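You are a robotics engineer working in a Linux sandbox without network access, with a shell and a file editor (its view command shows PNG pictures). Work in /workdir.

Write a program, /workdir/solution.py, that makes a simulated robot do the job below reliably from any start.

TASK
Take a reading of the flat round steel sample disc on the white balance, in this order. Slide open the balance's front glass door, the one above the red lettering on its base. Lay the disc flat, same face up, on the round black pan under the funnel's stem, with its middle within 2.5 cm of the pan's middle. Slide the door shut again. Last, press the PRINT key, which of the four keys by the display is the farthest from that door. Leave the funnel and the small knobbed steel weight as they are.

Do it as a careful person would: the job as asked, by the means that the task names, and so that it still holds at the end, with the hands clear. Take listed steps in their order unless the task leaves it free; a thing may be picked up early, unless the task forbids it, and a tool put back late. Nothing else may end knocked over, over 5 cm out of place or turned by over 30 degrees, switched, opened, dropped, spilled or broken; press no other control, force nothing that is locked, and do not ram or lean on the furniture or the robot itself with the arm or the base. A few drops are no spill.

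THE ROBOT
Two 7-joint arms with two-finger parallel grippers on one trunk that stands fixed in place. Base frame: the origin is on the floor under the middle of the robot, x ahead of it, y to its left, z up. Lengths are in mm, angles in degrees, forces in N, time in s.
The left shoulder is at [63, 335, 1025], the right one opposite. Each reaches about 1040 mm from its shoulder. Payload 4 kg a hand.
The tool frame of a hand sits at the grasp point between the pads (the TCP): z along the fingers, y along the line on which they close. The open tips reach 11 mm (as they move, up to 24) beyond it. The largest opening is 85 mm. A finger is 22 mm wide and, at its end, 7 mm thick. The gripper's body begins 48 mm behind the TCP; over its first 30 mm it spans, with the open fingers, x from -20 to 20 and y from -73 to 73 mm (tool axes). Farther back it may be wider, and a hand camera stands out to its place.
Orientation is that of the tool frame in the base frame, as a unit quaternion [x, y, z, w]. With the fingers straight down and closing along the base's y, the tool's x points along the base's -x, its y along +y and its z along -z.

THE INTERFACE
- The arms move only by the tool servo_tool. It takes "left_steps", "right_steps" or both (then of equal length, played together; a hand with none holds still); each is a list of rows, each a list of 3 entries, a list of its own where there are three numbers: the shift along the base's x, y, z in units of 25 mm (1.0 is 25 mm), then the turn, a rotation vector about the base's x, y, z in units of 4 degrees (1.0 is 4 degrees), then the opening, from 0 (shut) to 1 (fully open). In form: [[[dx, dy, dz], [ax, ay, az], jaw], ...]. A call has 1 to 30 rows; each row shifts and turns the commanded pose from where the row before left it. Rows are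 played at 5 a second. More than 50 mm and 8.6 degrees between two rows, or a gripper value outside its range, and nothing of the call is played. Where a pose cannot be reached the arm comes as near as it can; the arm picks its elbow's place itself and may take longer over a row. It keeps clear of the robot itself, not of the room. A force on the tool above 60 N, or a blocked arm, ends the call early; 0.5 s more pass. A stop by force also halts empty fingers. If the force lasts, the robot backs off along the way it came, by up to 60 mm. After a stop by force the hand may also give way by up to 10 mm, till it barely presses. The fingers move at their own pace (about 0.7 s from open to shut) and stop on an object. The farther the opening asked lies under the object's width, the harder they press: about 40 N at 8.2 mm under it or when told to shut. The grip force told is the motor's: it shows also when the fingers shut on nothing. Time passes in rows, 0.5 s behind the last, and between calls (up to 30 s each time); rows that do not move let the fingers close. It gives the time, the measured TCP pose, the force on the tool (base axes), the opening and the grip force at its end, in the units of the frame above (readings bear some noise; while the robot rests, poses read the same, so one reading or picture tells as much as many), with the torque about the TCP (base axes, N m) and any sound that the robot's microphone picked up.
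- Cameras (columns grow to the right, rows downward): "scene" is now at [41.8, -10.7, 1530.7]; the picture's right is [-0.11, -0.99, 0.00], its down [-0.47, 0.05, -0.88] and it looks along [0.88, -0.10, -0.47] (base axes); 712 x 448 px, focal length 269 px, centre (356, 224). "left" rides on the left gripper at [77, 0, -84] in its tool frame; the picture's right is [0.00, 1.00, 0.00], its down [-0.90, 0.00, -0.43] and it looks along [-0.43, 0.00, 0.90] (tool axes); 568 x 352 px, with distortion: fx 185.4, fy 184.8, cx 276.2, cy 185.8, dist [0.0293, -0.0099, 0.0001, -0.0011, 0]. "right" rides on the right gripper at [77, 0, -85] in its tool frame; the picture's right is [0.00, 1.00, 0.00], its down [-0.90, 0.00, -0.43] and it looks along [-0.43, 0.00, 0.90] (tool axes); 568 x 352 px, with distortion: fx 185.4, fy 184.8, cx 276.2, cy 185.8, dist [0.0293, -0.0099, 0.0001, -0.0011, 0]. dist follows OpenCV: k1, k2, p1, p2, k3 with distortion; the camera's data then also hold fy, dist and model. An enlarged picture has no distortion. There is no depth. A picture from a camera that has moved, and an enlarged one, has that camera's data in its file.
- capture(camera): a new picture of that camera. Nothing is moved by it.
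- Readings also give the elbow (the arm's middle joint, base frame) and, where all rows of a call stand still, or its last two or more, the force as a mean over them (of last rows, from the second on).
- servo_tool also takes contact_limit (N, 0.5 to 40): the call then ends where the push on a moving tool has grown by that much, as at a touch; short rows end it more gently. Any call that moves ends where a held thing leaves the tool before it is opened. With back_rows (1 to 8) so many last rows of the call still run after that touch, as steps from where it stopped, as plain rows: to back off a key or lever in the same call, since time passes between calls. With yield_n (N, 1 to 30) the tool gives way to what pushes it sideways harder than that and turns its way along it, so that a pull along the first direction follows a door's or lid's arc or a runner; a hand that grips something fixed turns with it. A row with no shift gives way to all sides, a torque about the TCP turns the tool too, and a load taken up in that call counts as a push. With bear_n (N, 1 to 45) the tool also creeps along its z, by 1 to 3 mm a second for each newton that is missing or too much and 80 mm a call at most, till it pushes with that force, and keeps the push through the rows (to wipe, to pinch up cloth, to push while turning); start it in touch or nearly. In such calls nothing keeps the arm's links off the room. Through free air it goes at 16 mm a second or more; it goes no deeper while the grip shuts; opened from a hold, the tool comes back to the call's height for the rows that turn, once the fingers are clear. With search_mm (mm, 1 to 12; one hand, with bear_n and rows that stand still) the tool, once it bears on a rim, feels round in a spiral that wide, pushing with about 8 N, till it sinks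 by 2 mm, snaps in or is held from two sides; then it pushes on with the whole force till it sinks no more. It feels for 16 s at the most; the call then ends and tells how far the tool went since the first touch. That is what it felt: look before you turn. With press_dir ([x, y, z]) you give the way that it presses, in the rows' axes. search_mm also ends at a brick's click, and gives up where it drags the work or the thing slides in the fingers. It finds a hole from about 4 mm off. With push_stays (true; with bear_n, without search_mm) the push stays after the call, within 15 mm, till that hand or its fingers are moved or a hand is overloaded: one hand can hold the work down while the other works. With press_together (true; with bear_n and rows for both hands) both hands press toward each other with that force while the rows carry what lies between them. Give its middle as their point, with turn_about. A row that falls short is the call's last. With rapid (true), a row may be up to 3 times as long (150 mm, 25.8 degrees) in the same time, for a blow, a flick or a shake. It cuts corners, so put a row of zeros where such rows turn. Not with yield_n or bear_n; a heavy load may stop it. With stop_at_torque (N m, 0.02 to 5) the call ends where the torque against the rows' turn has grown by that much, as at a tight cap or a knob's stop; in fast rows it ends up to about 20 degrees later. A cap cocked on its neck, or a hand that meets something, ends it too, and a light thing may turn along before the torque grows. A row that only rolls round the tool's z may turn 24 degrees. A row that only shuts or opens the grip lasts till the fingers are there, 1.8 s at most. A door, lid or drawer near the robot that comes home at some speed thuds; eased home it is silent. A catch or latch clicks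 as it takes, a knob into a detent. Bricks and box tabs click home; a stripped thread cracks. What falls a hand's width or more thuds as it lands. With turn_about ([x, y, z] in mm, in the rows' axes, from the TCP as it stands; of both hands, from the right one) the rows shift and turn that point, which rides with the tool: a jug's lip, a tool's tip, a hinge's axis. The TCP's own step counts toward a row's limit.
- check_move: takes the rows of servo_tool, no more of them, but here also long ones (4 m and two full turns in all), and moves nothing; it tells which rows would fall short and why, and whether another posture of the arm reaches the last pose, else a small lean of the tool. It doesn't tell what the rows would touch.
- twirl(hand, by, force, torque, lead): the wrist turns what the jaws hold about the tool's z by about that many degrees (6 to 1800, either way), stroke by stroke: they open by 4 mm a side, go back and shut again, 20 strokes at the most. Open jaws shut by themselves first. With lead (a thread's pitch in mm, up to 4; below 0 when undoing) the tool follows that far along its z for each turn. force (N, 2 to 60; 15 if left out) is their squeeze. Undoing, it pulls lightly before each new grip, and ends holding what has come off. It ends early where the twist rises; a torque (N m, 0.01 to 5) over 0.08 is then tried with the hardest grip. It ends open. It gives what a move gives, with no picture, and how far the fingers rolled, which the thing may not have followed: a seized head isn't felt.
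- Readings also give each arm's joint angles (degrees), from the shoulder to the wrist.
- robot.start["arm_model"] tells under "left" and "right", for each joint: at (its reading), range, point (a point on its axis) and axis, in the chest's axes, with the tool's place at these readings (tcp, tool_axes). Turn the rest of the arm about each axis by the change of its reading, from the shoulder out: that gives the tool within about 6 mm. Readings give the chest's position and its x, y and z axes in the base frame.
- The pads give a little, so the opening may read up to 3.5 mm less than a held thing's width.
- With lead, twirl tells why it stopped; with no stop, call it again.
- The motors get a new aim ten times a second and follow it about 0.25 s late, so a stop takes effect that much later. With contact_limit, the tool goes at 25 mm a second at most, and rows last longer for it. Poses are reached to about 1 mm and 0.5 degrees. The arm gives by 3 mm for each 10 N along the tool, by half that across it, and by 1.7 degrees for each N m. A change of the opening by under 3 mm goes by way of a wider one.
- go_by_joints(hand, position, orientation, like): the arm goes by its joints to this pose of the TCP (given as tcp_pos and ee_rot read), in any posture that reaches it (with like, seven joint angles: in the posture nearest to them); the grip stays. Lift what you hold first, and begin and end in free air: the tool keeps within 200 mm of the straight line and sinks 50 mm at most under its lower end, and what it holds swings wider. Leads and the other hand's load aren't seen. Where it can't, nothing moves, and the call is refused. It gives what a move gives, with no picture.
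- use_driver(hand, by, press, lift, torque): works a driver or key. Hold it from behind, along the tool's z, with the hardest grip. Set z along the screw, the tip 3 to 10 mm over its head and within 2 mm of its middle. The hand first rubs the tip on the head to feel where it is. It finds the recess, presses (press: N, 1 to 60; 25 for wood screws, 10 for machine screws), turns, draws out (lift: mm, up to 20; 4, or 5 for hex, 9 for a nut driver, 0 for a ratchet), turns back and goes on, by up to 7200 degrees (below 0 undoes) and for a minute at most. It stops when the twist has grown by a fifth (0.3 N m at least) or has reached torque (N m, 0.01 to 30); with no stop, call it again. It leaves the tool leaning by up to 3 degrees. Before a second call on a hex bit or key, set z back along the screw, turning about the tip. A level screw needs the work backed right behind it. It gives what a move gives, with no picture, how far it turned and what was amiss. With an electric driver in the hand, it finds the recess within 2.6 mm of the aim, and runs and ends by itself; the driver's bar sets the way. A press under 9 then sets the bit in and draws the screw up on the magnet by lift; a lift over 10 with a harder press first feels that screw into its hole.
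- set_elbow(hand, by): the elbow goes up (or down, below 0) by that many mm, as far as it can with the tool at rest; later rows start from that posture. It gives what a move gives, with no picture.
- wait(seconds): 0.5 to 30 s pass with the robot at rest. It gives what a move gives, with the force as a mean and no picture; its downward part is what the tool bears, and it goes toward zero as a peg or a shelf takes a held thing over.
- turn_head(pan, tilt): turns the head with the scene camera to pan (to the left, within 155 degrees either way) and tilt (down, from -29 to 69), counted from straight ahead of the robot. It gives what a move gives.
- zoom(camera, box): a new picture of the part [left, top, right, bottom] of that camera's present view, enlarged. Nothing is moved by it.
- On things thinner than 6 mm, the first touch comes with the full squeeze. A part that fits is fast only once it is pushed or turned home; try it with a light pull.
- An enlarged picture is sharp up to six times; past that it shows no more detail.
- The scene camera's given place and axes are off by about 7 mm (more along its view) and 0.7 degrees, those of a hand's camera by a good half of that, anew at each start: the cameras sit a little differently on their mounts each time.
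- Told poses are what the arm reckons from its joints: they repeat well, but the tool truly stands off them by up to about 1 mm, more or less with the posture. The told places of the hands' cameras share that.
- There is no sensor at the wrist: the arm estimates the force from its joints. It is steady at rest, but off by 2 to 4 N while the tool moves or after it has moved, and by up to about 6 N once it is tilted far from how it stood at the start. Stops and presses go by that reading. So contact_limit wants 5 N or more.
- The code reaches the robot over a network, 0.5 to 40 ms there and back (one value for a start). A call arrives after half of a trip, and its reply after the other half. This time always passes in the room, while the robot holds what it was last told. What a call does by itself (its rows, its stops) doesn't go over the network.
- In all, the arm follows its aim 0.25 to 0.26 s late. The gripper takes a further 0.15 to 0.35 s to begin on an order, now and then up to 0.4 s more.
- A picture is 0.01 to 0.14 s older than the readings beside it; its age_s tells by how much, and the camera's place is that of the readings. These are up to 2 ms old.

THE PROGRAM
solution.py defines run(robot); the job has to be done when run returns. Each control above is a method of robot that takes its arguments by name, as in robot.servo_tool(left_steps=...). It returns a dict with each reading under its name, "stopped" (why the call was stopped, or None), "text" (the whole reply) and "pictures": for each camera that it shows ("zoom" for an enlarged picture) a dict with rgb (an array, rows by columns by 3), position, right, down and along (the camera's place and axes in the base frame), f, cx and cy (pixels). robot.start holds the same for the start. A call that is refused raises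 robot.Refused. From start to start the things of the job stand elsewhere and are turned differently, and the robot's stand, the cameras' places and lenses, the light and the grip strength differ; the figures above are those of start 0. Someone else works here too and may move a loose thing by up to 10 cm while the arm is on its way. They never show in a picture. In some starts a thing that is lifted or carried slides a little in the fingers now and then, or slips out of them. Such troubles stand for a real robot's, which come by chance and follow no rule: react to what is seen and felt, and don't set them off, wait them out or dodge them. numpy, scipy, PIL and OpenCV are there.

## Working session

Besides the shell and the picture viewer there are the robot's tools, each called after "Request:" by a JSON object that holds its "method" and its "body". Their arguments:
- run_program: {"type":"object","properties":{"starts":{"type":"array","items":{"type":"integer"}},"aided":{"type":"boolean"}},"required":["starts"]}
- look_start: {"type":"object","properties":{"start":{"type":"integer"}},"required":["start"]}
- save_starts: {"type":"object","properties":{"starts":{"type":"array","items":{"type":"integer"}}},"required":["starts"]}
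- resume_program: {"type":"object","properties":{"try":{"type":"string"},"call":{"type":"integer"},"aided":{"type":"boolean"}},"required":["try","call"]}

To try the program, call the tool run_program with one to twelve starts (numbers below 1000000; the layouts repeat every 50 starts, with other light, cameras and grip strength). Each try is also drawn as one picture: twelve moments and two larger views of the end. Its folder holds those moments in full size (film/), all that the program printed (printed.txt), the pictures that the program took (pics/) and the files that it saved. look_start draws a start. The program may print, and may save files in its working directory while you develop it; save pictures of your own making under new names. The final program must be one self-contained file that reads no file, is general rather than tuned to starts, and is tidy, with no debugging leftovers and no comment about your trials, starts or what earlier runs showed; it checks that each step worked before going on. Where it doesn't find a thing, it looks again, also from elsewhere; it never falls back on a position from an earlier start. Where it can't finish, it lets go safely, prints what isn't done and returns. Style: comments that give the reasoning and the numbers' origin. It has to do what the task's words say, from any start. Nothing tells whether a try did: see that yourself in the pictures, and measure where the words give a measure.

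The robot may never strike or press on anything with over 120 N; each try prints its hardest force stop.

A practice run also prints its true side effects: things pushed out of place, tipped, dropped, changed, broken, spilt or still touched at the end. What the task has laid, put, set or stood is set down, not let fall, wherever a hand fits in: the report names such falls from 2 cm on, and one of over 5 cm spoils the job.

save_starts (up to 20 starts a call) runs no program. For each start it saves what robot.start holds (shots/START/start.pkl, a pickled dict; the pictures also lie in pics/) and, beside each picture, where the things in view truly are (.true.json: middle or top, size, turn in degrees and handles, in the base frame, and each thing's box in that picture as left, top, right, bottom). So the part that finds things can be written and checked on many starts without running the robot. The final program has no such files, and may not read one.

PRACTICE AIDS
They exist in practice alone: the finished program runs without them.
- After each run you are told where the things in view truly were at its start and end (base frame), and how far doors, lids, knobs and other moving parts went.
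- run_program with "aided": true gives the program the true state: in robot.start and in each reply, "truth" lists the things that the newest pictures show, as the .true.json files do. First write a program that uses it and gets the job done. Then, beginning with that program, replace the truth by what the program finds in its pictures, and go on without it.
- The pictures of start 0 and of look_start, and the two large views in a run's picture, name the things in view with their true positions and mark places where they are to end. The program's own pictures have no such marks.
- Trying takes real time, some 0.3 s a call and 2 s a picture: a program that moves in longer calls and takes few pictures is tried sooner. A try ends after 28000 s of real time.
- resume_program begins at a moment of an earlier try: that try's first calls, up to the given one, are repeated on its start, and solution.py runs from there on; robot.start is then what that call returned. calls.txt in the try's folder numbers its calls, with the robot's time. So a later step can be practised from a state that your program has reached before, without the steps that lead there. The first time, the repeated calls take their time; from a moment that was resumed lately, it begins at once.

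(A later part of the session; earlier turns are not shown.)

```bash
cd /workdir; cat dev/p1_head.py dev/p2_vision.py
```

```text
"""Weigh the steel sample disc: door open, disc on the pan, door shut, PRINT.

The hand cameras do all the looking. Each is first calibrated on its own
fingers; then a small edge model of the balance is fitted to its pictures.
Every contact (glass, door stops, table, pan, key) is found by a light touch.

Lengths are in mm, angles in degrees. A pose is [x, y, z, heading, bank, pitch]
of the TCP: pitch 0 has the fingers level and the camera on top, pitch 90 has
them straight down. The balance's frame has its origin on the table under the
middle of the pan, x from the front door inward, y to the left and z up.
"""
import itertools
from collections import namedtuple
from functools import partial

import cv2
import numpy as np
from scipy import ndimage
from scipy.optimize import least_squares
from scipy.signal import fftconvolve
from scipy.spatial.transform import Rotation

# The balance in its own frame, measured in enlarged pictures and by touch.
GLASS_X = -96.0                     # outer face of the front door
BAR_Y, BAR_WIDTH = -91.0, 8.0       # the door's upright handle bar, when shut
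DOOR_TRAVEL = 160.0                 # it slides to the left
DOORWAY_Y = -15.0                   # middle of the 148 mm wide opening
SILL_Z, BASE_FRONT_X = 72.0, -105.0  # top of the door's track; the lettered face below it
PAN_RADIUS, PAN_Z = 69.8, 96.0
# A block, a rail and a strip on the pan leave one flat pocket near its middle
# that takes the disc; this is where the disc's middle lies in it.
POCKET = np.array([-11.0, -13.5])
PRINT_KEY = np.array([60.0, -185.0, 51.0])      # middle of its top
DISPLAY = np.array([0.1, -145.4, 61.1])         # middle of its face
PANEL_SLOPE = 16.3                  # the key panel falls away to the right
KEEP_OUT = np.array([               # lowest and highest corner of each box
    [[-111, -116, 0], [111, 150, 324]],         # glass case with lid and handles
    [[-105, -231, 0], [105, 157, 75]],          # base with key panel
    [[-111, 150, 72], [-92, 275, 305]],         # where the open door stands out
    [[-195, 245, 0], [-90, 340, 45]],           # its mains plug
    [[-290, 370, 0], [100, 720, 225]],          # the control pendant to its left
    [[-40, -1050, 0], [400, -595, 510]]])       # the cabinet to its right
TABLE_EDGE_X = -442.0
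BENCH_HEIGHT = 900.0                # a usual one; only a first guess

DISC_RADIUS, DISC_HEIGHT = 25.0, 8.0
LABEL_RADIUS = 12.0                 # the round label that marks its top face
THING_RADIUS, THING_HEIGHT = 12.0, 45.0     # allowed for the weight: 22 by 40 mm

# The robot: shoulder, link lengths and joint ranges as its arm model has them.
SHOULDER = np.array([63.0, 335.0, 1025.0])
UPPER_ARM, FOREARM, WRIST_TO_TCP = 421.0, 314.0, 310.0
PAD_HALF_WIDTH, MAX_OPENING = 11.0, 85.0
READY_JOINTS = [44, 3, 11, 74, 0, 101, -33]     # upright, elbow able to swing outward
MOUNT_SPREAD = [3, 3, 6, 0.35, 0.35, 0.35]      # a hand camera's error: mm, then degrees
UPRIGHT, DOWN = np.eye(3), np.array([0, 0, -1.0])
LEVEL = np.array([[0, 0, 1], [0, -1, 0], [1, 0, 0]])    # tool axes at zero angles
# Balls (x, y, z, radius in the tool frame) that enclose fingers, knuckles,
# body, wrist and cameras.
HAND_BALLS = np.array(
    [[0, s * y, z, r] for s in (-1, 1) for y, z, r in
     [(37, 10, 12), (40, -12, 14), (48, -40, 19), (54, -72, 20), (20, -60, 22)]]
    + [[0, 0, z, r] for z, r in [(-100, 39), (-140, 40), (-190, 46), (-250, 46), (-310, 55)]]
    + [[77, 0, -90, 25], [50, 0, -120, 22], [55, -40, -165, 25], [55, 40, -165, 25]], float)

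# At this pitch the hand passes under the lid, while its body still clears the
# table and the pan by about 20 mm.
LOW_PITCH = 25.0
# From a low grasp, this pitch leans the disc 18 degrees past upright: twice what
# it needs to tip over. The camera, then underneath, is still 20 mm off the table.
OVER_PITCH = 133.0
PICK_OPENING = 68.0                 # 9 mm of room on either side of the disc
RELEASE_OPENING = 58.0              # enough to let go, and narrow enough for the doorway
PUSH_OPENING = 16.0                 # two tips this far apart keep a rim centred between them
HOVER = np.array([0, 0, 80.0])      # over a grasp, well above the weight
TOUCH = 6.0                         # N; the force estimate wanders by up to 4 N


class Trouble(Exception):
    """A step did not work out; the text says which."""


# ---------------------------------------------------------------- geometry

def orientation(pose):
    """The tool's axes (as columns) for a pose, or for each of many poses."""
    return Rotation.from_euler('ZXY', np.asarray(pose)[..., 3:], degrees=True).as_matrix() @ LEVEL


def pose_at(point, offset, heading, pitch, bank=0.0):
    """The pose that puts `offset` (tool frame) on `point`."""
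    pose = np.r_[point, heading, bank, pitch]
    pose[:3] -= orientation(pose) @ offset
    return pose


def from_tool(pose, points):
    return points @ orientation(pose).T + pose[:3]


def to_tool(pose, points):
    return (points - pose[:3]) @ orientation(pose)


def shifted(pose, by):
    return pose + np.r_[by, 0, 0, 0]


def sampled(poses, step, turn):
    """Poses along straight lines through `poses`, without the first one."""
    parts = []
    for a, b in zip(poses, poses[1:]):
        count = max(np.linalg.norm((b - a)[:3]) / step, np.abs((b - a)[3:]).sum() / turn, 1)
        parts.append(np.linspace(a, b, int(np.ceil(count)) + 1)[1:])
    return np.vstack(parts)


def tip_edge(opening, side):
    """Upper (side 1) or lower (side -1) edge of the fingertips, tool frame.

    The pads swing on 57.5 mm links, so they reach 11 mm past the TCP when open
    and 24 mm when shut.
    """
    reach = np.sqrt(57.5 ** 2 - (37 - (MAX_OPENING - opening) / 2) ** 2) - 33
    return np.array([side * PAD_HALF_WIDTH, 0, reach])


def disc_seat(pitch):
    """Where the middle of the disc belongs in the tool frame for a rim grasp.

    The pads' lowest edge is 1 mm over the table. The rim gets the most room for
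    error in the middle of the stretch of pad that lies within 5 mm of that edge.
    """
    slope = np.tan(np.radians(min(pitch, 89.9)))
    ahead = (min(5 * slope, 2 * PAD_HALF_WIDTH) - 5 / slope) / 2
    return (tip_edge(2 * DISC_RADIUS, -1)
            + orientation([0, 0, 0, 0, 0, pitch]).T @ [ahead, 0, DISC_HEIGHT / 2 - 1])


def leaning(lean, turn=0):
    """The axes of a disc that leans inward, in the balance's frame; x runs up its face."""
    return Rotation.from_euler('ZY', [turn, -lean], degrees=True).as_matrix()


class Frame:
    """An upright frame: the balance's place in the base frame."""

    def __init__(self, place):
        self.origin, self.yaw = np.array(place[:3], float), float(place[3])
        self.axes = Rotation.from_euler('z', self.yaw, degrees=True).as_matrix()

    def point(self, local):
        return np.asarray(local, float) @ self.axes.T + self.origin

    def vector(self, local):
        return self.axes @ local

    def local(self, point):
        return (np.asarray(point, float) - self.origin) @ self.axes

    def pose(self, local, offset=(0, 0, 0), pitch=LOW_PITCH):
        """Facing the door, with `offset` (tool frame) on the point `local`."""
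        return pose_at(self.point(local), offset, self.yaw, pitch)


def strain(side, poses):
    """How awkward the worst of these poses is for an arm: 0 is easy, 1 is too much.

    The joint angles are those of the plain elbow-up posture. The controller can
    also swing the elbow, so this only ranks choices; check_move has the last word.
    """
    poses = np.atleast_2d(poses)
    mirror = np.array([1, -side, 1])            # the left arm is the right one mirrored
    axes = orientation(poses)
    x, z = axes[..., 0] * mirror, axes[..., 2] * mirror
    wrist = poses[:, :3] * mirror - WRIST_TO_TCP * z - SHOULDER * [1, -1, 1]
    far = np.linalg.norm(wrist, axis=1)
    cosine = (FOREARM ** 2 + far ** 2 - UPPER_ARM ** 2) / (2 * FOREARM * far)
    slope = np.arcsin(wrist[:, 2] / far) - np.arccos(np.clip(cosine, -1, 1))
    bearing = np.arctan2(wrist[:, 1], wrist[:, 0])
    forearm = np.c_[np.cos(slope) * np.cos(bearing), np.cos(slope) * np.sin(bearing), np.sin(slope)]
    across = np.c_[-np.sin(bearing), np.cos(bearing), 0 * bearing]

    def dot(a, b):
        return (a * b).sum(axis=1)

    twist = np.degrees(np.arctan2(-dot(z, across), dot(z, np.cross(across, forearm))))
    bend = np.degrees(np.arccos(np.clip(dot(z, forearm), -1, 1)))
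    spin = np.degrees(np.arctan2(dot(x, np.cross(forearm, z)), dot(x, forearm)))
    return max(0.0, np.max([
        (far - 660) / 65, (330 - far) / 80,     # the elbow's range gives 243 to 735 mm
        (np.abs(twist) - 110) / 60, (bend - 95) / 25, (np.abs(spin) - 140) / 45,
        (35 - bend) / 45,                       # a straight wrist may flip over
        (110 - wrist[:, 0] - SHOULDER[0]) / 90]))       # the trunk and head are there


# ---------------------------------------------------------------- pictures

class Picture:
    """A hand camera's picture and the way from the base frame into it.

    `mount` is how far the camera truly sits from its told place: a shift and a
    turn in its own axes.
    """

    def __init__(self, data, mount):
        self.data, self.mount = data, mount
        self.position = np.array(data['position'])
        self.axes = np.array([data['right'], data['down'], data['along']])
        self.gray = cv2.GaussianBlur(data['rgb'].astype(np.float32).mean(axis=2), (0, 0), 0.8)

    def pixels(self, points, mount=None):
        mount = self.mount if mount is None else mount
        turn = Rotation.from_rotvec(mount[3:], degrees=True).as_matrix()
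        seen = ((points - self.position) @ self.axes.T - mount[:3]) @ turn
        flat = seen[..., :2] / np.maximum(seen[..., 2:], 1)
        k1, k2 = self.data.get('dist', (0, 0))[:2]      # the other terms are under a pixel
        square = np.minimum((flat ** 2).sum(axis=-1, keepdims=True), 4)
        return (flat * (1 + k1 * square + k2 * square ** 2) * self.data['f']
                + [self.data['cx'], self.data['cy']])

    def on_level(self, pixel, z):
        """Roughly the point at height `z` that is seen at a pixel."""
        ray = np.r_[pixel - [self.data['cx'], self.data['cy']], self.data['f']] @ self.axes
        return self.position + ray * (z - self.position[2]) / min(ray[2], -1)

    def at(self, pixels):
        """The brightness at these pixels; NaN outside the picture."""
        return ndimage.map_coordinates(self.gray, [pixels[..., 1], pixels[..., 0]], order=1, cval=np.nan)


def peaks(score, apart, least):
    """Indices of the local maxima over `least`, the highest first."""
    found = np.argwhere((score == ndimage.maximum_filter(score, apart)) & (score > least))
    return [tuple(index) for index in found[np.argsort(-score[tuple(found.T)])]]


# An edge is a list of short strokes (pairs of points), drawn with the darker
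# side on their left as the camera sees them.

def strokes(start, end, count):
    along = np.linspace(0, 1, count)[:, None] + [0, 0.01]
    return start + np.subtract(end, start) * along[..., None]


def finger_edge(side):
    """Outline of an open finger's pad against the table: top, end and underside."""
    y = side * 42.9
    return np.vstack([strokes([9.4, y + 5 * side, 8.9], [9.4, y + 2 * side, 8.9], 8),
                      strokes([5, y, 10], [-5, y, 10], 8),
                      strokes([-11, y, 4], [-11, y, -21], 16)])[:, ::side]


def pan_edge():
    """The far half of the pan's rim, which stands out against the case's floor."""
    angles = np.radians(np.linspace(-95, 95, 40)[:, None] + [0, 0.1])
    return np.stack([PAN_RADIUS * np.cos(angles), PAN_RADIUS * np.sin(angles), PAN_Z + 0 * angles], -1)


def display_edge():
    """Outer and inner outline of the display's red frame, 124.7 by 37.9 mm and 3.4 mm wide."""
    slope = np.radians(PANEL_SLOPE)
    panel = np.array([[1, 0, 0], [0, np.cos(slope), np.sin(slope)]])
    parts = []
    for inset, way in ((0, 1), (3.4, -1)):
        corners = np.array([[-1, -1], [1, -1], [1, 1], [-1, 1], [-1, -1]]) * ([62.35, 18.95] - np.r_[inset])
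        for a, b, count in zip(corners, corners[1:], (12, 6, 12, 6)):
            margin = 5 * np.sign(b - a)
            parts.append(strokes(a + margin, b - margin, count)[:, ::way])
    return np.vstack(parts) @ panel + DISPLAY


def match_edge(picture, pixels, reach):
    """Finds an edge within `reach` pixels of where it is expected.

    The edge is first shifted as a whole, then each stroke goes to the nearest
    step in brightness. Returns those places, their normals (zero where there is
    no step) and the share of the edge that shows.
    """
    along = pixels[:, 1] - pixels[:, 0]
    along /= np.linalg.norm(along, axis=1, keepdims=True)
    normals = along[:, ::-1] * [-1, 1]

    def rise(places, width):
        return np.nan_to_num(picture.at(places + width * normals) - picture.at(places - width * normals))

    span = np.arange(-reach, reach + 1, 2.0)
    shifts = np.stack(np.meshgrid(span, span), -1).reshape(-1, 1, 2)
    shares = np.tanh(rise(pixels[:, 0] + shifts, 2) / 20).mean(axis=1)
    places = pixels[:, 0] + shifts[shares.argmax()]
    offsets = np.arange(-4, 4.1, 0.25)
    rises = sum(rise(places + offsets[:, None, None] * normals + k * along, 1) for k in (-2, 0, 2)) / 3
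    places += offsets[rises.argmax(axis=0), None] * normals
    return places, normals * (rises.max(axis=0) > 4)[:, None], shares.max()


def fit_views(views, mount, place, spread):
    """Adjusts a camera's mount and the balance's place till the edges match.

    Each view is (picture, edge, whether the edge is in the balance's frame).
    `spread` is how uncertain the six and the four numbers are beforehand.
    Returns the new mount and place, and the share that shows of the faintest edge.
    """
    prior = np.r_[mount, place]

    def project(numbers):
        return [picture.pixels(Frame(numbers[6:]).point(edge) if on_balance else edge, numbers[:6])
                for picture, edge, on_balance in views]

    def misses(numbers):
        seen = np.vstack(project(numbers))[:, 0]
        apart = ((seen - np.vstack(places)) * np.vstack(normals)).sum(axis=1)
        # Far misses count for little. Neighbours share their errors, hence the third.
        return np.r_[np.arcsinh(apart) / 3, (numbers - prior) / spread]

    numbers = prior
    for reach in (60, 10, 2):
        places, normals, shares = zip(*[match_edge(view[0], pixels, reach)
                                        for view, pixels in zip(views, project(numbers))])
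        numbers = least_squares(misses, numbers, x_scale=spread).x
    return numbers[:6], numbers[6:], min(shares)


def display_guesses(picture):
    """Pixels where pale green lies next to red, as in the display; the likeliest first."""
    rgb = picture.data['rgb'].astype(np.float32) + 10
    rgb /= np.median(rgb[picture.gray > np.median(picture.gray)], axis=0)   # the table is white
    red, green, blue = np.moveaxis(cv2.GaussianBlur(rgb, (0, 0), 0.8), -1, 0)
    greenness = np.maximum(cv2.GaussianBlur(green - (red + blue) / 2, (0, 0), 6), 0)
    redness = cv2.GaussianBlur(np.maximum(red - green - 0.02, 0), (0, 0), 9)
    return [np.array(index[::-1]) for index in peaks(greenness * np.sqrt(redness), 41, 0)]


class Plan:
    """A picture redrawn true to scale in one plane, that of the first two `axes`."""

    def __init__(self, picture, middle, reach, cell, axes=UPRIGHT):
        span = np.arange(-reach, reach + cell / 2, cell)
        self.points = middle + np.stack(np.meshgrid(span, span, indexing='ij'), -1) @ axes[:, :2].T
        self.gray, self.cell = picture.at(picture.pixels(self.points)), cell
        # The change of log brightness does not depend on the exposure. It is kept
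        # with its angle doubled, as shiny steel may be lighter or darker than the table.
        slope_x, slope_y = np.gradient(np.log(self.gray + 20))
        self.edges = np.nan_to_num(slope_x + 1j * slope_y) ** 2

    def roundness(self, radius):
        """For each cell, the share of a circle round it that is lined by an edge."""
        edges = ndimage.gaussian_filter(self.edges, 1)
        edges /= ndimage.gaussian_filter(np.abs(self.edges), 1) + 0.012 ** 2    # grain is fainter
        cells = int(radius / self.cell) + 3
        x, y = np.mgrid[-cells:cells + 1, -cells:cells + 1]
        ring = np.exp(-((np.hypot(x, y) - radius / self.cell) / 0.8) ** 2)
        return fftconvolve(edges, ring / ring.sum() * np.exp(-2j * np.arctan2(y, x)), 'same').real

    def spots(self, where):
        """Points of the cells `where` that have edges of all directions close by.

        The weight's reflections score about twice the limit, stains on the table half of it.
        """
        edges, blur = self.edges * where, 7 / self.cell
        score = ndimage.gaussian_filter(np.abs(edges), blur) - np.abs(ndimage.gaussian_filter(edges, blur))
        return [self.points[index] for index in peaks(score, int(40 / self.cell), 0.035 ** 2)]


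# The disc's middle, and the shares that show of its rim and of its label's.
Sighting = namedtuple('Sighting', 'middle rim label')


def locate_disc(picture, expected, reach, axes=UPRIGHT):
    """The disc within `reach` of where it is expected; None unless most of its rim is seen."""
    to_top = axes[:, 2] * DISC_HEIGHT / 2
    plan = Plan(picture, expected + to_top, reach + DISC_RADIUS + 3, 0.5, axes)
    rim, label = plan.roundness(DISC_RADIUS - 0.4), plan.roundness(LABEL_RADIUS)   # the rim is chamfered
    best = np.unravel_index((rim + label / 2).argmax(), rim.shape)
    return Sighting(plan.points[best] - to_top, rim[best], label[best]) if rim[best] > 0.65 else None
```

```bash
cd /workdir; cat dev/p3_hand.py; sed -n 1,300p dev/p4_job.py
```

```text
# ---------------------------------------------------------------- one hand

class Hand:
    """Moves one arm along straight lines, keeps its readings and works its camera."""

    def __init__(self, robot, name):
        self.robot, self.name = robot, name
        self.side = 1 if name == 'left' else -1
        self.reply = robot.start
        self.opening = min(self.width, MAX_OPENING)
        self.mount, self.calibrated = np.zeros(6), False
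        # Of the headings a full turn apart, the last joint tells which one holds.
        x, y, _ = self.position - SHOULDER * [1, self.side, 1]
        heading = np.degrees(np.arctan2(y, x)) - self.side * self.reply[name + '_joint angles'][6]
        self.pose = np.r_[0, 0, 0, heading, 0, 90.0]    # the commanded pose
        self.pose = self.first_pose = self.measured()
        self.first_picture = Picture(robot.start['pictures'][name], self.mount)

    @property
    def position(self):
        return np.array(self.reply[self.name + '_tcp_pos'])

    @property
    def width(self):
        return self.reply[self.name + '_grip_width']

    def measured(self):
        turn = Rotation.from_quat(self.reply[self.name + '_ee_rot']) * Rotation.from_matrix(LEVEL.T)
        change = turn.as_euler('ZXY', degrees=True) - self.pose[3:]
        return np.r_[self.position, self.pose[3:] + (change + 180) % 360 - 180]

    def rows(self, path):
        path = np.vstack([self.pose, path])
        turns = Rotation.from_matrix(orientation(path))
        spins = (turns[1:] * turns[:-1].inv()).as_rotvec(degrees=True)
        return [[(shift / 25).tolist(), (spin / 4).tolist(), self.opening / MAX_OPENING]
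                for shift, spin in zip(np.diff(path[:, :3], axis=0), spins)]

    def play(self, path, **options):
        """Plays a row for each pose; returns why it was stopped, or None."""
        for first in range(0, len(path), 30):
            part = path[first:first + 30]
            self.reply = self.robot.servo_tool(**{self.name + '_steps': self.rows(part)}, **options)
            self.pose = part[-1]
            if self.reply['stopped']:
                self.pose = self.measured()
                return self.reply['stopped']
        return None

    def can_follow(self, poses):
        """Asks the controller whether it would reach all of these poses in turn."""
        rows = self.rows(sampled([self.pose, *poses], 1000, 45))
        return 'fall short' not in self.robot.check_move(**{self.name + '_steps': rows})['text']

    def move(self, *poses, step=30.0):
        """Through free air, by at most `step` mm and a like turn in each row."""
        for target in poses:
            for _ in range(2):
                stopped = self.play(sampled([self.pose, target], step, min(step / 3, 8)))
                if stopped:
                    raise Trouble(f'the {self.name} hand was stopped: {stopped}')
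                miss = np.linalg.norm(self.position - target[:3])
                if miss < 2:
                    break
                self.pose = self.measured()     # make up for the rest in a second go
            if miss > 8:
                raise Trouble(f'the {self.name} hand fell {miss:.0f} mm short of a pose')

    def get_ready(self):
        """Points straight down in front of the robot, in a posture that keeps off its head."""
        pose = np.array([340, 140 * self.side, 1200, 0, 0, 90.0])
        self.move(pose)
        if np.abs(np.subtract(self.reply[self.name + '_joint angles'], READY_JOINTS)).max() > 15:
            self.reply = self.robot.go_by_joints(
                hand=self.name, position=pose[:3].tolist(), like=READY_JOINTS,
                orientation=Rotation.from_matrix(orientation(pose)).as_quat().tolist())
            self.pose = self.measured()

    def creep(self, target, step=2.0, limit=TOUCH):
        """Slowly toward `target`; returns whether a contact ended the move.

        The force estimate can jump in free air, so a stop only counts if a
        second go gets no farther.
        """
        place = None
        while self.play(sampled([self.pose, target], step, 2), contact_limit=limit):
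            if place is not None and np.linalg.norm(self.position - place) < 1.5:
                return True
            place = self.position
            way = (target - self.pose)[:3]
            self.play([shifted(self.pose, -2 * way / np.linalg.norm(way))])
        return False

    def touch(self, expected, way, slack, limit=TOUCH, step=2.0):
        """Feels along the unit vector `way` for a surface met at the pose `expected`.

        Returns how far past that pose it was met, or None if it was not met. The
        arm is soft (about 1 N a mm), so the aim lies well behind the surface.
        """
        target = shifted(expected, way * (slack + 1.5 * limit))
        for _ in range(3):
            stopped = self.play(sampled([self.pose, target], step, 2), contact_limit=limit)
            past = (self.position - expected[:3]) @ way
            if not stopped:
                return None
            if past > -slack:
                break
            self.play([shifted(self.pose, -2 * way)])   # too early: perhaps only noise
        return past

    def grip(self, opening):
        self.opening = opening
        self.play([self.pose])

    def holds_disc(self):
        """The pads give, so the opening reads up to 3.5 mm under the disc's width."""
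        return self.opening == 0 and -5 < self.width - 2 * DISC_RADIUS < 3

    def capture(self):
        return Picture(self.robot.capture(camera=self.name)['pictures'][self.name], self.mount)

    def zoom(self, points, margin):
        """An enlarged picture of these points, with `margin` pixels round them."""
        # The camera rides on the tool, so its first picture tells where they show.
        points = from_tool(self.first_pose, to_tool(self.pose, np.reshape(points, (-1, 3))))
        pixels = self.first_picture.pixels(points, self.mount)
        size = np.array(self.first_picture.gray.shape[::-1])
        low = np.clip(pixels.min(axis=0) - margin, 0, size - 60)
        high = np.clip(pixels.max(axis=0) + margin, low + 60, size)
        reply = self.robot.zoom(camera=self.name, box=[int(edge) for edge in (*low, *high)])
        return Picture(reply['pictures']['zoom'], self.mount)

    def see_disc(self, expected, reach, axes=UPRIGHT):
        """Looks closely for the disc within `reach` of a point; returns as locate_disc does."""
        corners = (reach + DISC_RADIUS) * np.array([[1, 1], [1, -1], [-1, 1], [-1, -1]])
        picture = self.zoom(expected + corners @ axes[:, :2].T, 4)
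        return locate_disc(picture, expected, reach, axes)


# ---------------------------------------------------------------- the job

class Job:
    def __init__(self, robot):
        self.left, self.right = Hand(robot, 'left'), Hand(robot, 'right')
        self.hand = self.right          # the one at work; the other is parked
        self.loader = self.right        # the one that works the door and the pan
        self.balance = None
        self.bar_y = BAR_Y              # where the door's handle is now
        self.disc = None                # its middle, as last seen or felt
        self.axes = UPRIGHT             # its axes; it leans only after a fall
        self.seat = None                # its middle in the tool frame, while it is held
        self.dropped, self.face_up = False, True
        self.things = []                # (middle, radius) of other loose things on the table

    # ---- getting about

    @staticmethod
    def parked(hand):
        """Beside the robot and above all that stands on the table."""
        return np.array([300, 570 * hand.side, 1210, 0, 0, 85.0])

    @staticmethod
    def lookout(hand):
        """Close to where the hands start, tilted so that the camera sees the table."""
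        return np.array([370, 190 * hand.side, 1190, 0, 0, 42.0])

    def hub(self):
        """In front of the door and clear of everything, with bare table behind the fingers."""
        return self.balance.pose([-200, -40, 190], pitch=40)

    def clearance(self, poses):
        """The least gap between the hand and anything that stands on the table."""
        poses = np.atleast_2d(poses)
        balls = poses[:, None, :3] + HAND_BALLS[:, :3] @ orientation(poses).transpose(0, 2, 1)
        local = self.balance.local(balls)
        gaps = [np.linalg.norm(local - np.clip(local, *box), axis=-1) for box in KEEP_OUT]
        for middle, radius in self.things:
            aside = np.linalg.norm((balls - middle)[..., :2], axis=-1) - radius
            gaps.append(np.hypot(np.maximum(aside, 0), np.maximum(local[..., 2] - THING_HEIGHT, 0)))
        return (np.array(gaps) - HAND_BALLS[:, 3]).min()

    def route_cost(self, hand, poses):
        """Awkward postures and tight spots both count; 1 or more is a poor choice."""
        poses = sampled([poses[0], *poses], 20, 10)
        gap = self.clearance(poses)
        return strain(hand.side, poses) + (np.inf if gap < 6 else max(0, 25 - gap) / 40)

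    def route_to(self, target):
        """Straight to `target` if that is clear and in reach, else by a detour; or None."""
        hand = self.hand
        needed = min(15, self.clearance([hand.pose, target]) - 3)
        back = self.balance.vector([-80, 0, 60])
        for route in ([target], [self.hub(), target], [self.lookout(hand), target],
                      [shifted(hand.pose, back), shifted(target, back), target]):
            if self.clearance(sampled([hand.pose, *route], 15, 5)) >= needed and hand.can_follow(route):
                return route
        return None

    def travel(self, target):
        route = self.route_to(target)
        if route is None:
            raise Trouble(f'there is no clear way for the {self.hand.name} hand')
        self.hand.move(*route)

    def use(self, hand):
        """Parks the hand at work and brings in the other one."""
        if hand is not self.hand:
            self.travel(self.lookout(self.hand))
            self.hand.move(self.parked(self.hand))
            self.hand = hand
            hand.get_ready()
            hand.move(self.lookout(hand))
        if not hand.calibrated:
            self.calibrate()

    def back_off(self):
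        """Draws the hand straight out of the case or off the door, then up from the table."""
        hand, balance = self.hand, self.balance
        x, y, z = balance.local(hand.pose[:3])
        if x > -135 and -231 < y < 275 and z > SILL_Z:
            hand.move(balance.pose([x - 35, y, z + 6], pitch=hand.pose[5]), step=6)
            hand.move(balance.pose([min(x - 35, -150), y, z + 16], pitch=hand.pose[5]), step=15)
        elif z < 100:
            hand.move(shifted(hand.pose, [0, 0, 100 - z]), step=15)

    # ---- looking

    def find_balance(self):
        """Picks out the display by its colours and confirms it by its frame."""
        hand = self.hand
        for change in ([0, 0, 0, 0, 0, 0], [-30, -200, 30, 0, 0, -5], [-30, 180, 30, 0, 0, -5]):
            hand.move(self.lookout(hand) + change)
            picture = hand.capture()
            for pixel in display_guesses(picture)[:3]:
                middle = picture.on_level(pixel, BENCH_HEIGHT + DISPLAY[2])
                places = [np.r_[middle - Frame([0, 0, 0, yaw]).point(DISPLAY), yaw] for yaw in range(-18, 19, 6)]
                edges = [Frame(place).point(display_edge()) for place in places]
                close = hand.zoom(edges, 35)
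                best = np.argmax([match_edge(close, close.pixels(edge), 60)[2] for edge in edges])
                _, place, share = fit_views([(close, display_edge(), True)], hand.mount, places[best],
                                            np.r_[np.divide(MOUNT_SPREAD, 100), 50, 50, 30, 10])
                if share > 0.8:
                    self.balance = Frame(place)
                    return
        raise Trouble('the balance was not found')

    def calibrate(self):
        """Measures the camera's mount on the hand's own fingers and on the balance.

        With the first hand, this also refines the balance's place.
        """
        hand, balance = self.hand, self.balance
        first = not (self.left.calibrated or self.right.calibrated)
        for change in ([0, 0, 0], [-30, 25, 10], [-20, -25, 30]):
            views = []
            if first:
                self.travel(shifted(balance.pose([-190, -190, 170], pitch=40), change))
                views.append((hand.zoom(balance.point(display_edge()), 15), display_edge(), True))
            self.travel(shifted(self.hub(), change))
            views.append((hand.zoom(balance.point(pan_edge()), 30), pan_edge(), True))
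            fingers = [from_tool(hand.measured(), finger_edge(side)) for side in (-1, 1)]
            picture = hand.zoom(fingers, 25)
            views += [(picture, finger, False) for finger in fingers]
            spread = [15, 15, 15, 3] if first else [0.5, 0.5, 0.5, 0.1]
            mount, place, share = fit_views(views, np.zeros(6), np.r_[balance.origin, balance.yaw],
                                            np.r_[MOUNT_SPREAD, spread])
            if share > 0.6:
                hand.mount, hand.calibrated = mount, True
                if first:
                    self.balance = Frame(place)
                return
        raise Trouble(f'the {hand.name} camera could not make out the fingers and the balance')

    def bare_table(self, picture, points):
        """Which points the camera sees against the table, with no finger or box in the way."""
        eye, balance = picture.position, self.balance

        def crossing(z):
            return balance.local(eye + (points - eye) * (balance.origin[2] + z - eye[2]) / (points - eye)[..., 2:])

        bare = (crossing(0)[..., 0] > TABLE_EDGE_X + 8) & (crossing(0)[..., 0] < 100)
        for z in np.linspace(0, min(320, balance.local(eye)[2] - 20), 12):
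            local = crossing(z)
            for low, high in KEEP_OUT:
                bare &= ((local < low - 10) | (local > high + 10)).any(axis=-1)
        # Where the line of sight passes the upper side of the open fingers.
        eye, sight = to_tool(self.hand.pose, eye), (points - eye) @ orientation(self.hand.pose)
        _, y, z = np.moveaxis(eye + sight * (PAD_HALF_WIDTH - eye[0]) / np.minimum(sight[..., :1], -1), -1, 0)
        return bare & ((z > 16) | ((z > -30) & (np.abs(y) < 27)) | (np.abs(y) > 85 - 1.5 * z))

    def look_over(self, aim, again=True):
        """Looks down on the table round `aim`, notes what stands there; returns whether the disc is seen."""
        hand, balance = self.hand, self.balance
        options = []
        for pitch in (90, 75, 60, 45):
            # This puts the aim amid the part of the picture that the fingers leave free.
            pose = pose_at(np.r_[aim[:2], balance.origin[2]], [27, 0, 290], balance.yaw, pitch)
            pose[0] = max(pose[0], 330)                         # off the robot's head
            pose[1] = hand.side * max(hand.side * pose[1], -65)     # the wide lens sees the rest
            options.append((max(self.route_cost(hand, [pose]), 0.4) - pitch / 100, pose))
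        routes = (self.route_to(pose) for cost, pose in sorted(options, key=lambda option: option[0]) if cost < 2)
        route = next(filter(None, routes), None)
        if route is None:
            return False
        hand.move(*route)
        hand.grip(MAX_OPENING)
        picture = hand.capture()

        plan = Plan(picture, balance.point([-200, -200, DISC_HEIGHT]), 550, 2.0)
        near_bare = ndimage.binary_dilation(self.bare_table(picture, plan.points), iterations=5)
        guesses = peaks(plan.roundness(DISC_RADIUS) * near_bare, 21, 0.45)[:3]
        seen = next(filter(None, (hand.see_disc(plan.points[index] - [0, 0, DISC_HEIGHT / 2], 20)
                                  for index in guesses)), None)

        # The weight shows most at its shoulder and knob, about 28 mm up.
        plan = Plan(picture, balance.point([-200, -200, 28]), 550, 2.0)
        eye = picture.position
        bare = self.bare_table(picture, plan.points) & ~np.isnan(plan.gray)
        self.things = [(middle, radius) for middle, radius in self.things
                       if not self.bare_table(picture, middle) or np.isnan(picture.at(picture.pixels(middle[None])))]
        if seen:
            self.disc, self.axes = seen.middle, UPRIGHT
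            behind = eye + (plan.points - eye) * (self.disc - eye)[2] / (plan.points - eye)[..., 2:]
            bare &= np.linalg.norm(behind - self.disc, axis=-1) > DISC_RADIUS + 9
        for middle in plan.spots(bare):
            slant = np.linalg.norm((middle - eye)[:2]) / (eye - middle)[2]
            self.things.append((middle, THING_RADIUS + 12 * slant))
        # What stands round the disc is best seen from right above it.
        if seen and again and np.linalg.norm((self.disc - aim)[:2]) > 130:
            self.look_over(self.disc, again=False)
        return bool(seen)

    def look_at_pan(self):
        """Returns whether the disc lies on the pan. It is measured against the pan's own rim."""
        hand, balance = self.hand, self.balance
        self.travel(balance.pose([-150, DOORWAY_Y, 150]))
        whole_pan = balance.point(np.vstack([pan_edge(), pan_edge() * [-1, 1, 1]]))
        picture = hand.zoom(whole_pan, 12)
        _, place, _ = fit_views([(picture, pan_edge(), True)], hand.mount, np.r_[balance.origin, balance.yaw],
                                np.r_[np.divide(MOUNT_SPREAD, 100), 3, 3, 0.1, 0.1])
        seen = locate_disc(picture, Frame(place).point([0, 0, PAN_Z + DISC_HEIGHT / 2]), PAN_RADIUS)
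        if seen:
            self.disc, self.axes = balance.point(Frame(place).local(seen.middle)), UPRIGHT
        return bool(seen)

    def look_for_fallen(self, viewpoint, rests):
        """Returns whether the disc has come to one of these rests: (x, z, axes) each."""
        hand, balance = self.hand, self.balance
        self.travel(balance.pose(viewpoint))
        hand.grip(PICK_OPENING)
        x, z, _ = rests[0]
        corners = list(itertools.product((x - 30, x + 35), (DOORWAY_Y - 75, DOORWAY_Y + 75), (z - 15, z + 25)))
        picture = hand.zoom(balance.point(corners), 4)
        found = []
        for (x, z, axes), aside in itertools.product(rests, (-40, -20, 0, 20, 40)):
            seen = locate_disc(picture, balance.point([x, DOORWAY_Y + aside, z]), 13, balance.axes @ axes)
            if seen and abs(balance.local(seen.middle)[2] - z) < 5:
                found.append((seen.rim, seen.middle, balance.axes @ axes))
        if found:
            _, self.disc, self.axes = max(found, key=lambda entry: entry[0])
        return bool(found)

    def look_in_doorway(self):
        """A disc that slips out there lands on the pan, on the sill, or leaning between the two."""
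        rests = [(GLASS_X, SILL_Z + DISC_HEIGHT / 2, UPRIGHT)]
        # Across the 24 mm step from sill to pan it leans by about 34 degrees.
        rests += [(-84, SILL_Z + rise, leaning(34)) for rise in (13, 16, 19)]
        return self.look_at_pan() or self.look_for_fallen([-150, DOORWAY_Y, 150], rests)

    def look_at_base(self):
        """A disc that tumbles off the sill may stay standing against the base."""
        rests = []
        for lean, turn in itertools.product(range(50, 86, 7), range(-30, 31, 10)):
            normal = np.abs(leaning(lean, turn)[:, 2])
            half_size = DISC_RADIUS * np.sqrt(1 - normal ** 2) + DISC_HEIGHT / 2 * normal
            rests.append((BASE_FRONT_X - half_size[0], half_size[2], leaning(lean, turn)))
        return self.look_for_fallen([-185, DOORWAY_Y, 85], rests)

    def find_disc(self):
        """Looks where the disc was last, then everywhere else, then with the other hand."""
        balance = self.balance
        looks = [partial(self.look_over, balance.point([x, y, 0]))
                 for x, y in ((-240, -100), (-220, -400), (-280, 130), (-60, -420))]
        by_door = [self.look_in_doorway, partial(self.look_over, balance.point([-200, DOORWAY_Y, 0])),
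                   self.look_at_base]
        if self.disc is None:
            looks += by_door
        elif balance.local(self.disc)[2] > 50 and balance.local(self.disc)[0] > -140:
            looks = by_door + looks
        else:
            looks = [partial(self.look_over, self.disc)] + looks + by_door
        for hand in (self.hand, self.left if self.hand is self.right else self.right):
            self.use(hand)
            if any(look() for look in looks):
                return
        raise Trouble('the disc was not found')

    # ---- the balance and its door

    def survey(self):
        self.left.move(self.parked(self.left))
        self.right.get_ready()
        self.find_balance()
        self.calibrate()
        # The right arm comes in from the side, with its wrist well bent. Only
        # where that is a stretch for it is the left one the better choice.
        work = [self.balance.pose(point) for point in ([-45, DOORWAY_Y, 115], [-170, DOORWAY_Y, 20],
                                                       [-120, BAR_Y, 160], [-120, BAR_Y + DOOR_TRAVEL, 160])]
        if strain(self.right.side, work) > max(0.9, strain(self.left.side, work)):
            self.loader = self.left

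    def slide_door(self, end):
        """Straddles the handle bar loosely and pushes it to the stop at y = `end`."""
        self.use(self.loader)
        hand, balance = self.hand, self.balance
        opening = 24.0
        play = (opening - BAR_WIDTH) / 2
        sign = 1 if end > BAR_Y else -1
        inward, way = balance.vector([1, 0, 0]), balance.vector([0, sign, 0])
        on_glass = balance.pose([GLASS_X, self.bar_y, 160], tip_edge(opening, 1))
        self.travel(shifted(on_glass, -45 * inward))
        hand.grip(opening)
        hand.move(shifted(on_glass, -22 * inward))
        # The bar stands out 14 mm: a finger that lands on it stops that much early.
        deeper = hand.touch(on_glass, inward, slack=5)
        if deeper is None or abs(deeper) > 5:
            raise Trouble('the door glass is not where it was seen')
        hand.move(shifted(hand.pose, -3.5 * inward))
        at_stop = shifted(hand.pose, (abs(end - self.bar_y) + play) * way)
        stuck = (abs(end - self.bar_y) > 8
                 and hand.creep(shifted(at_stop, -8 * way), step=5, limit=2 * TOUCH))
        farther = None if stuck else hand.touch(at_stop, way, slack=5, limit=8, step=0.6)   # eased home
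        if farther is None or abs(farther) > 6:
            if stuck or farther is not None:
                self.bar_y = balance.local(hand.position)[1] - sign * play
            raise Trouble('the door did not come to its stop')
        # Both touches are surer than the pictures were.
```

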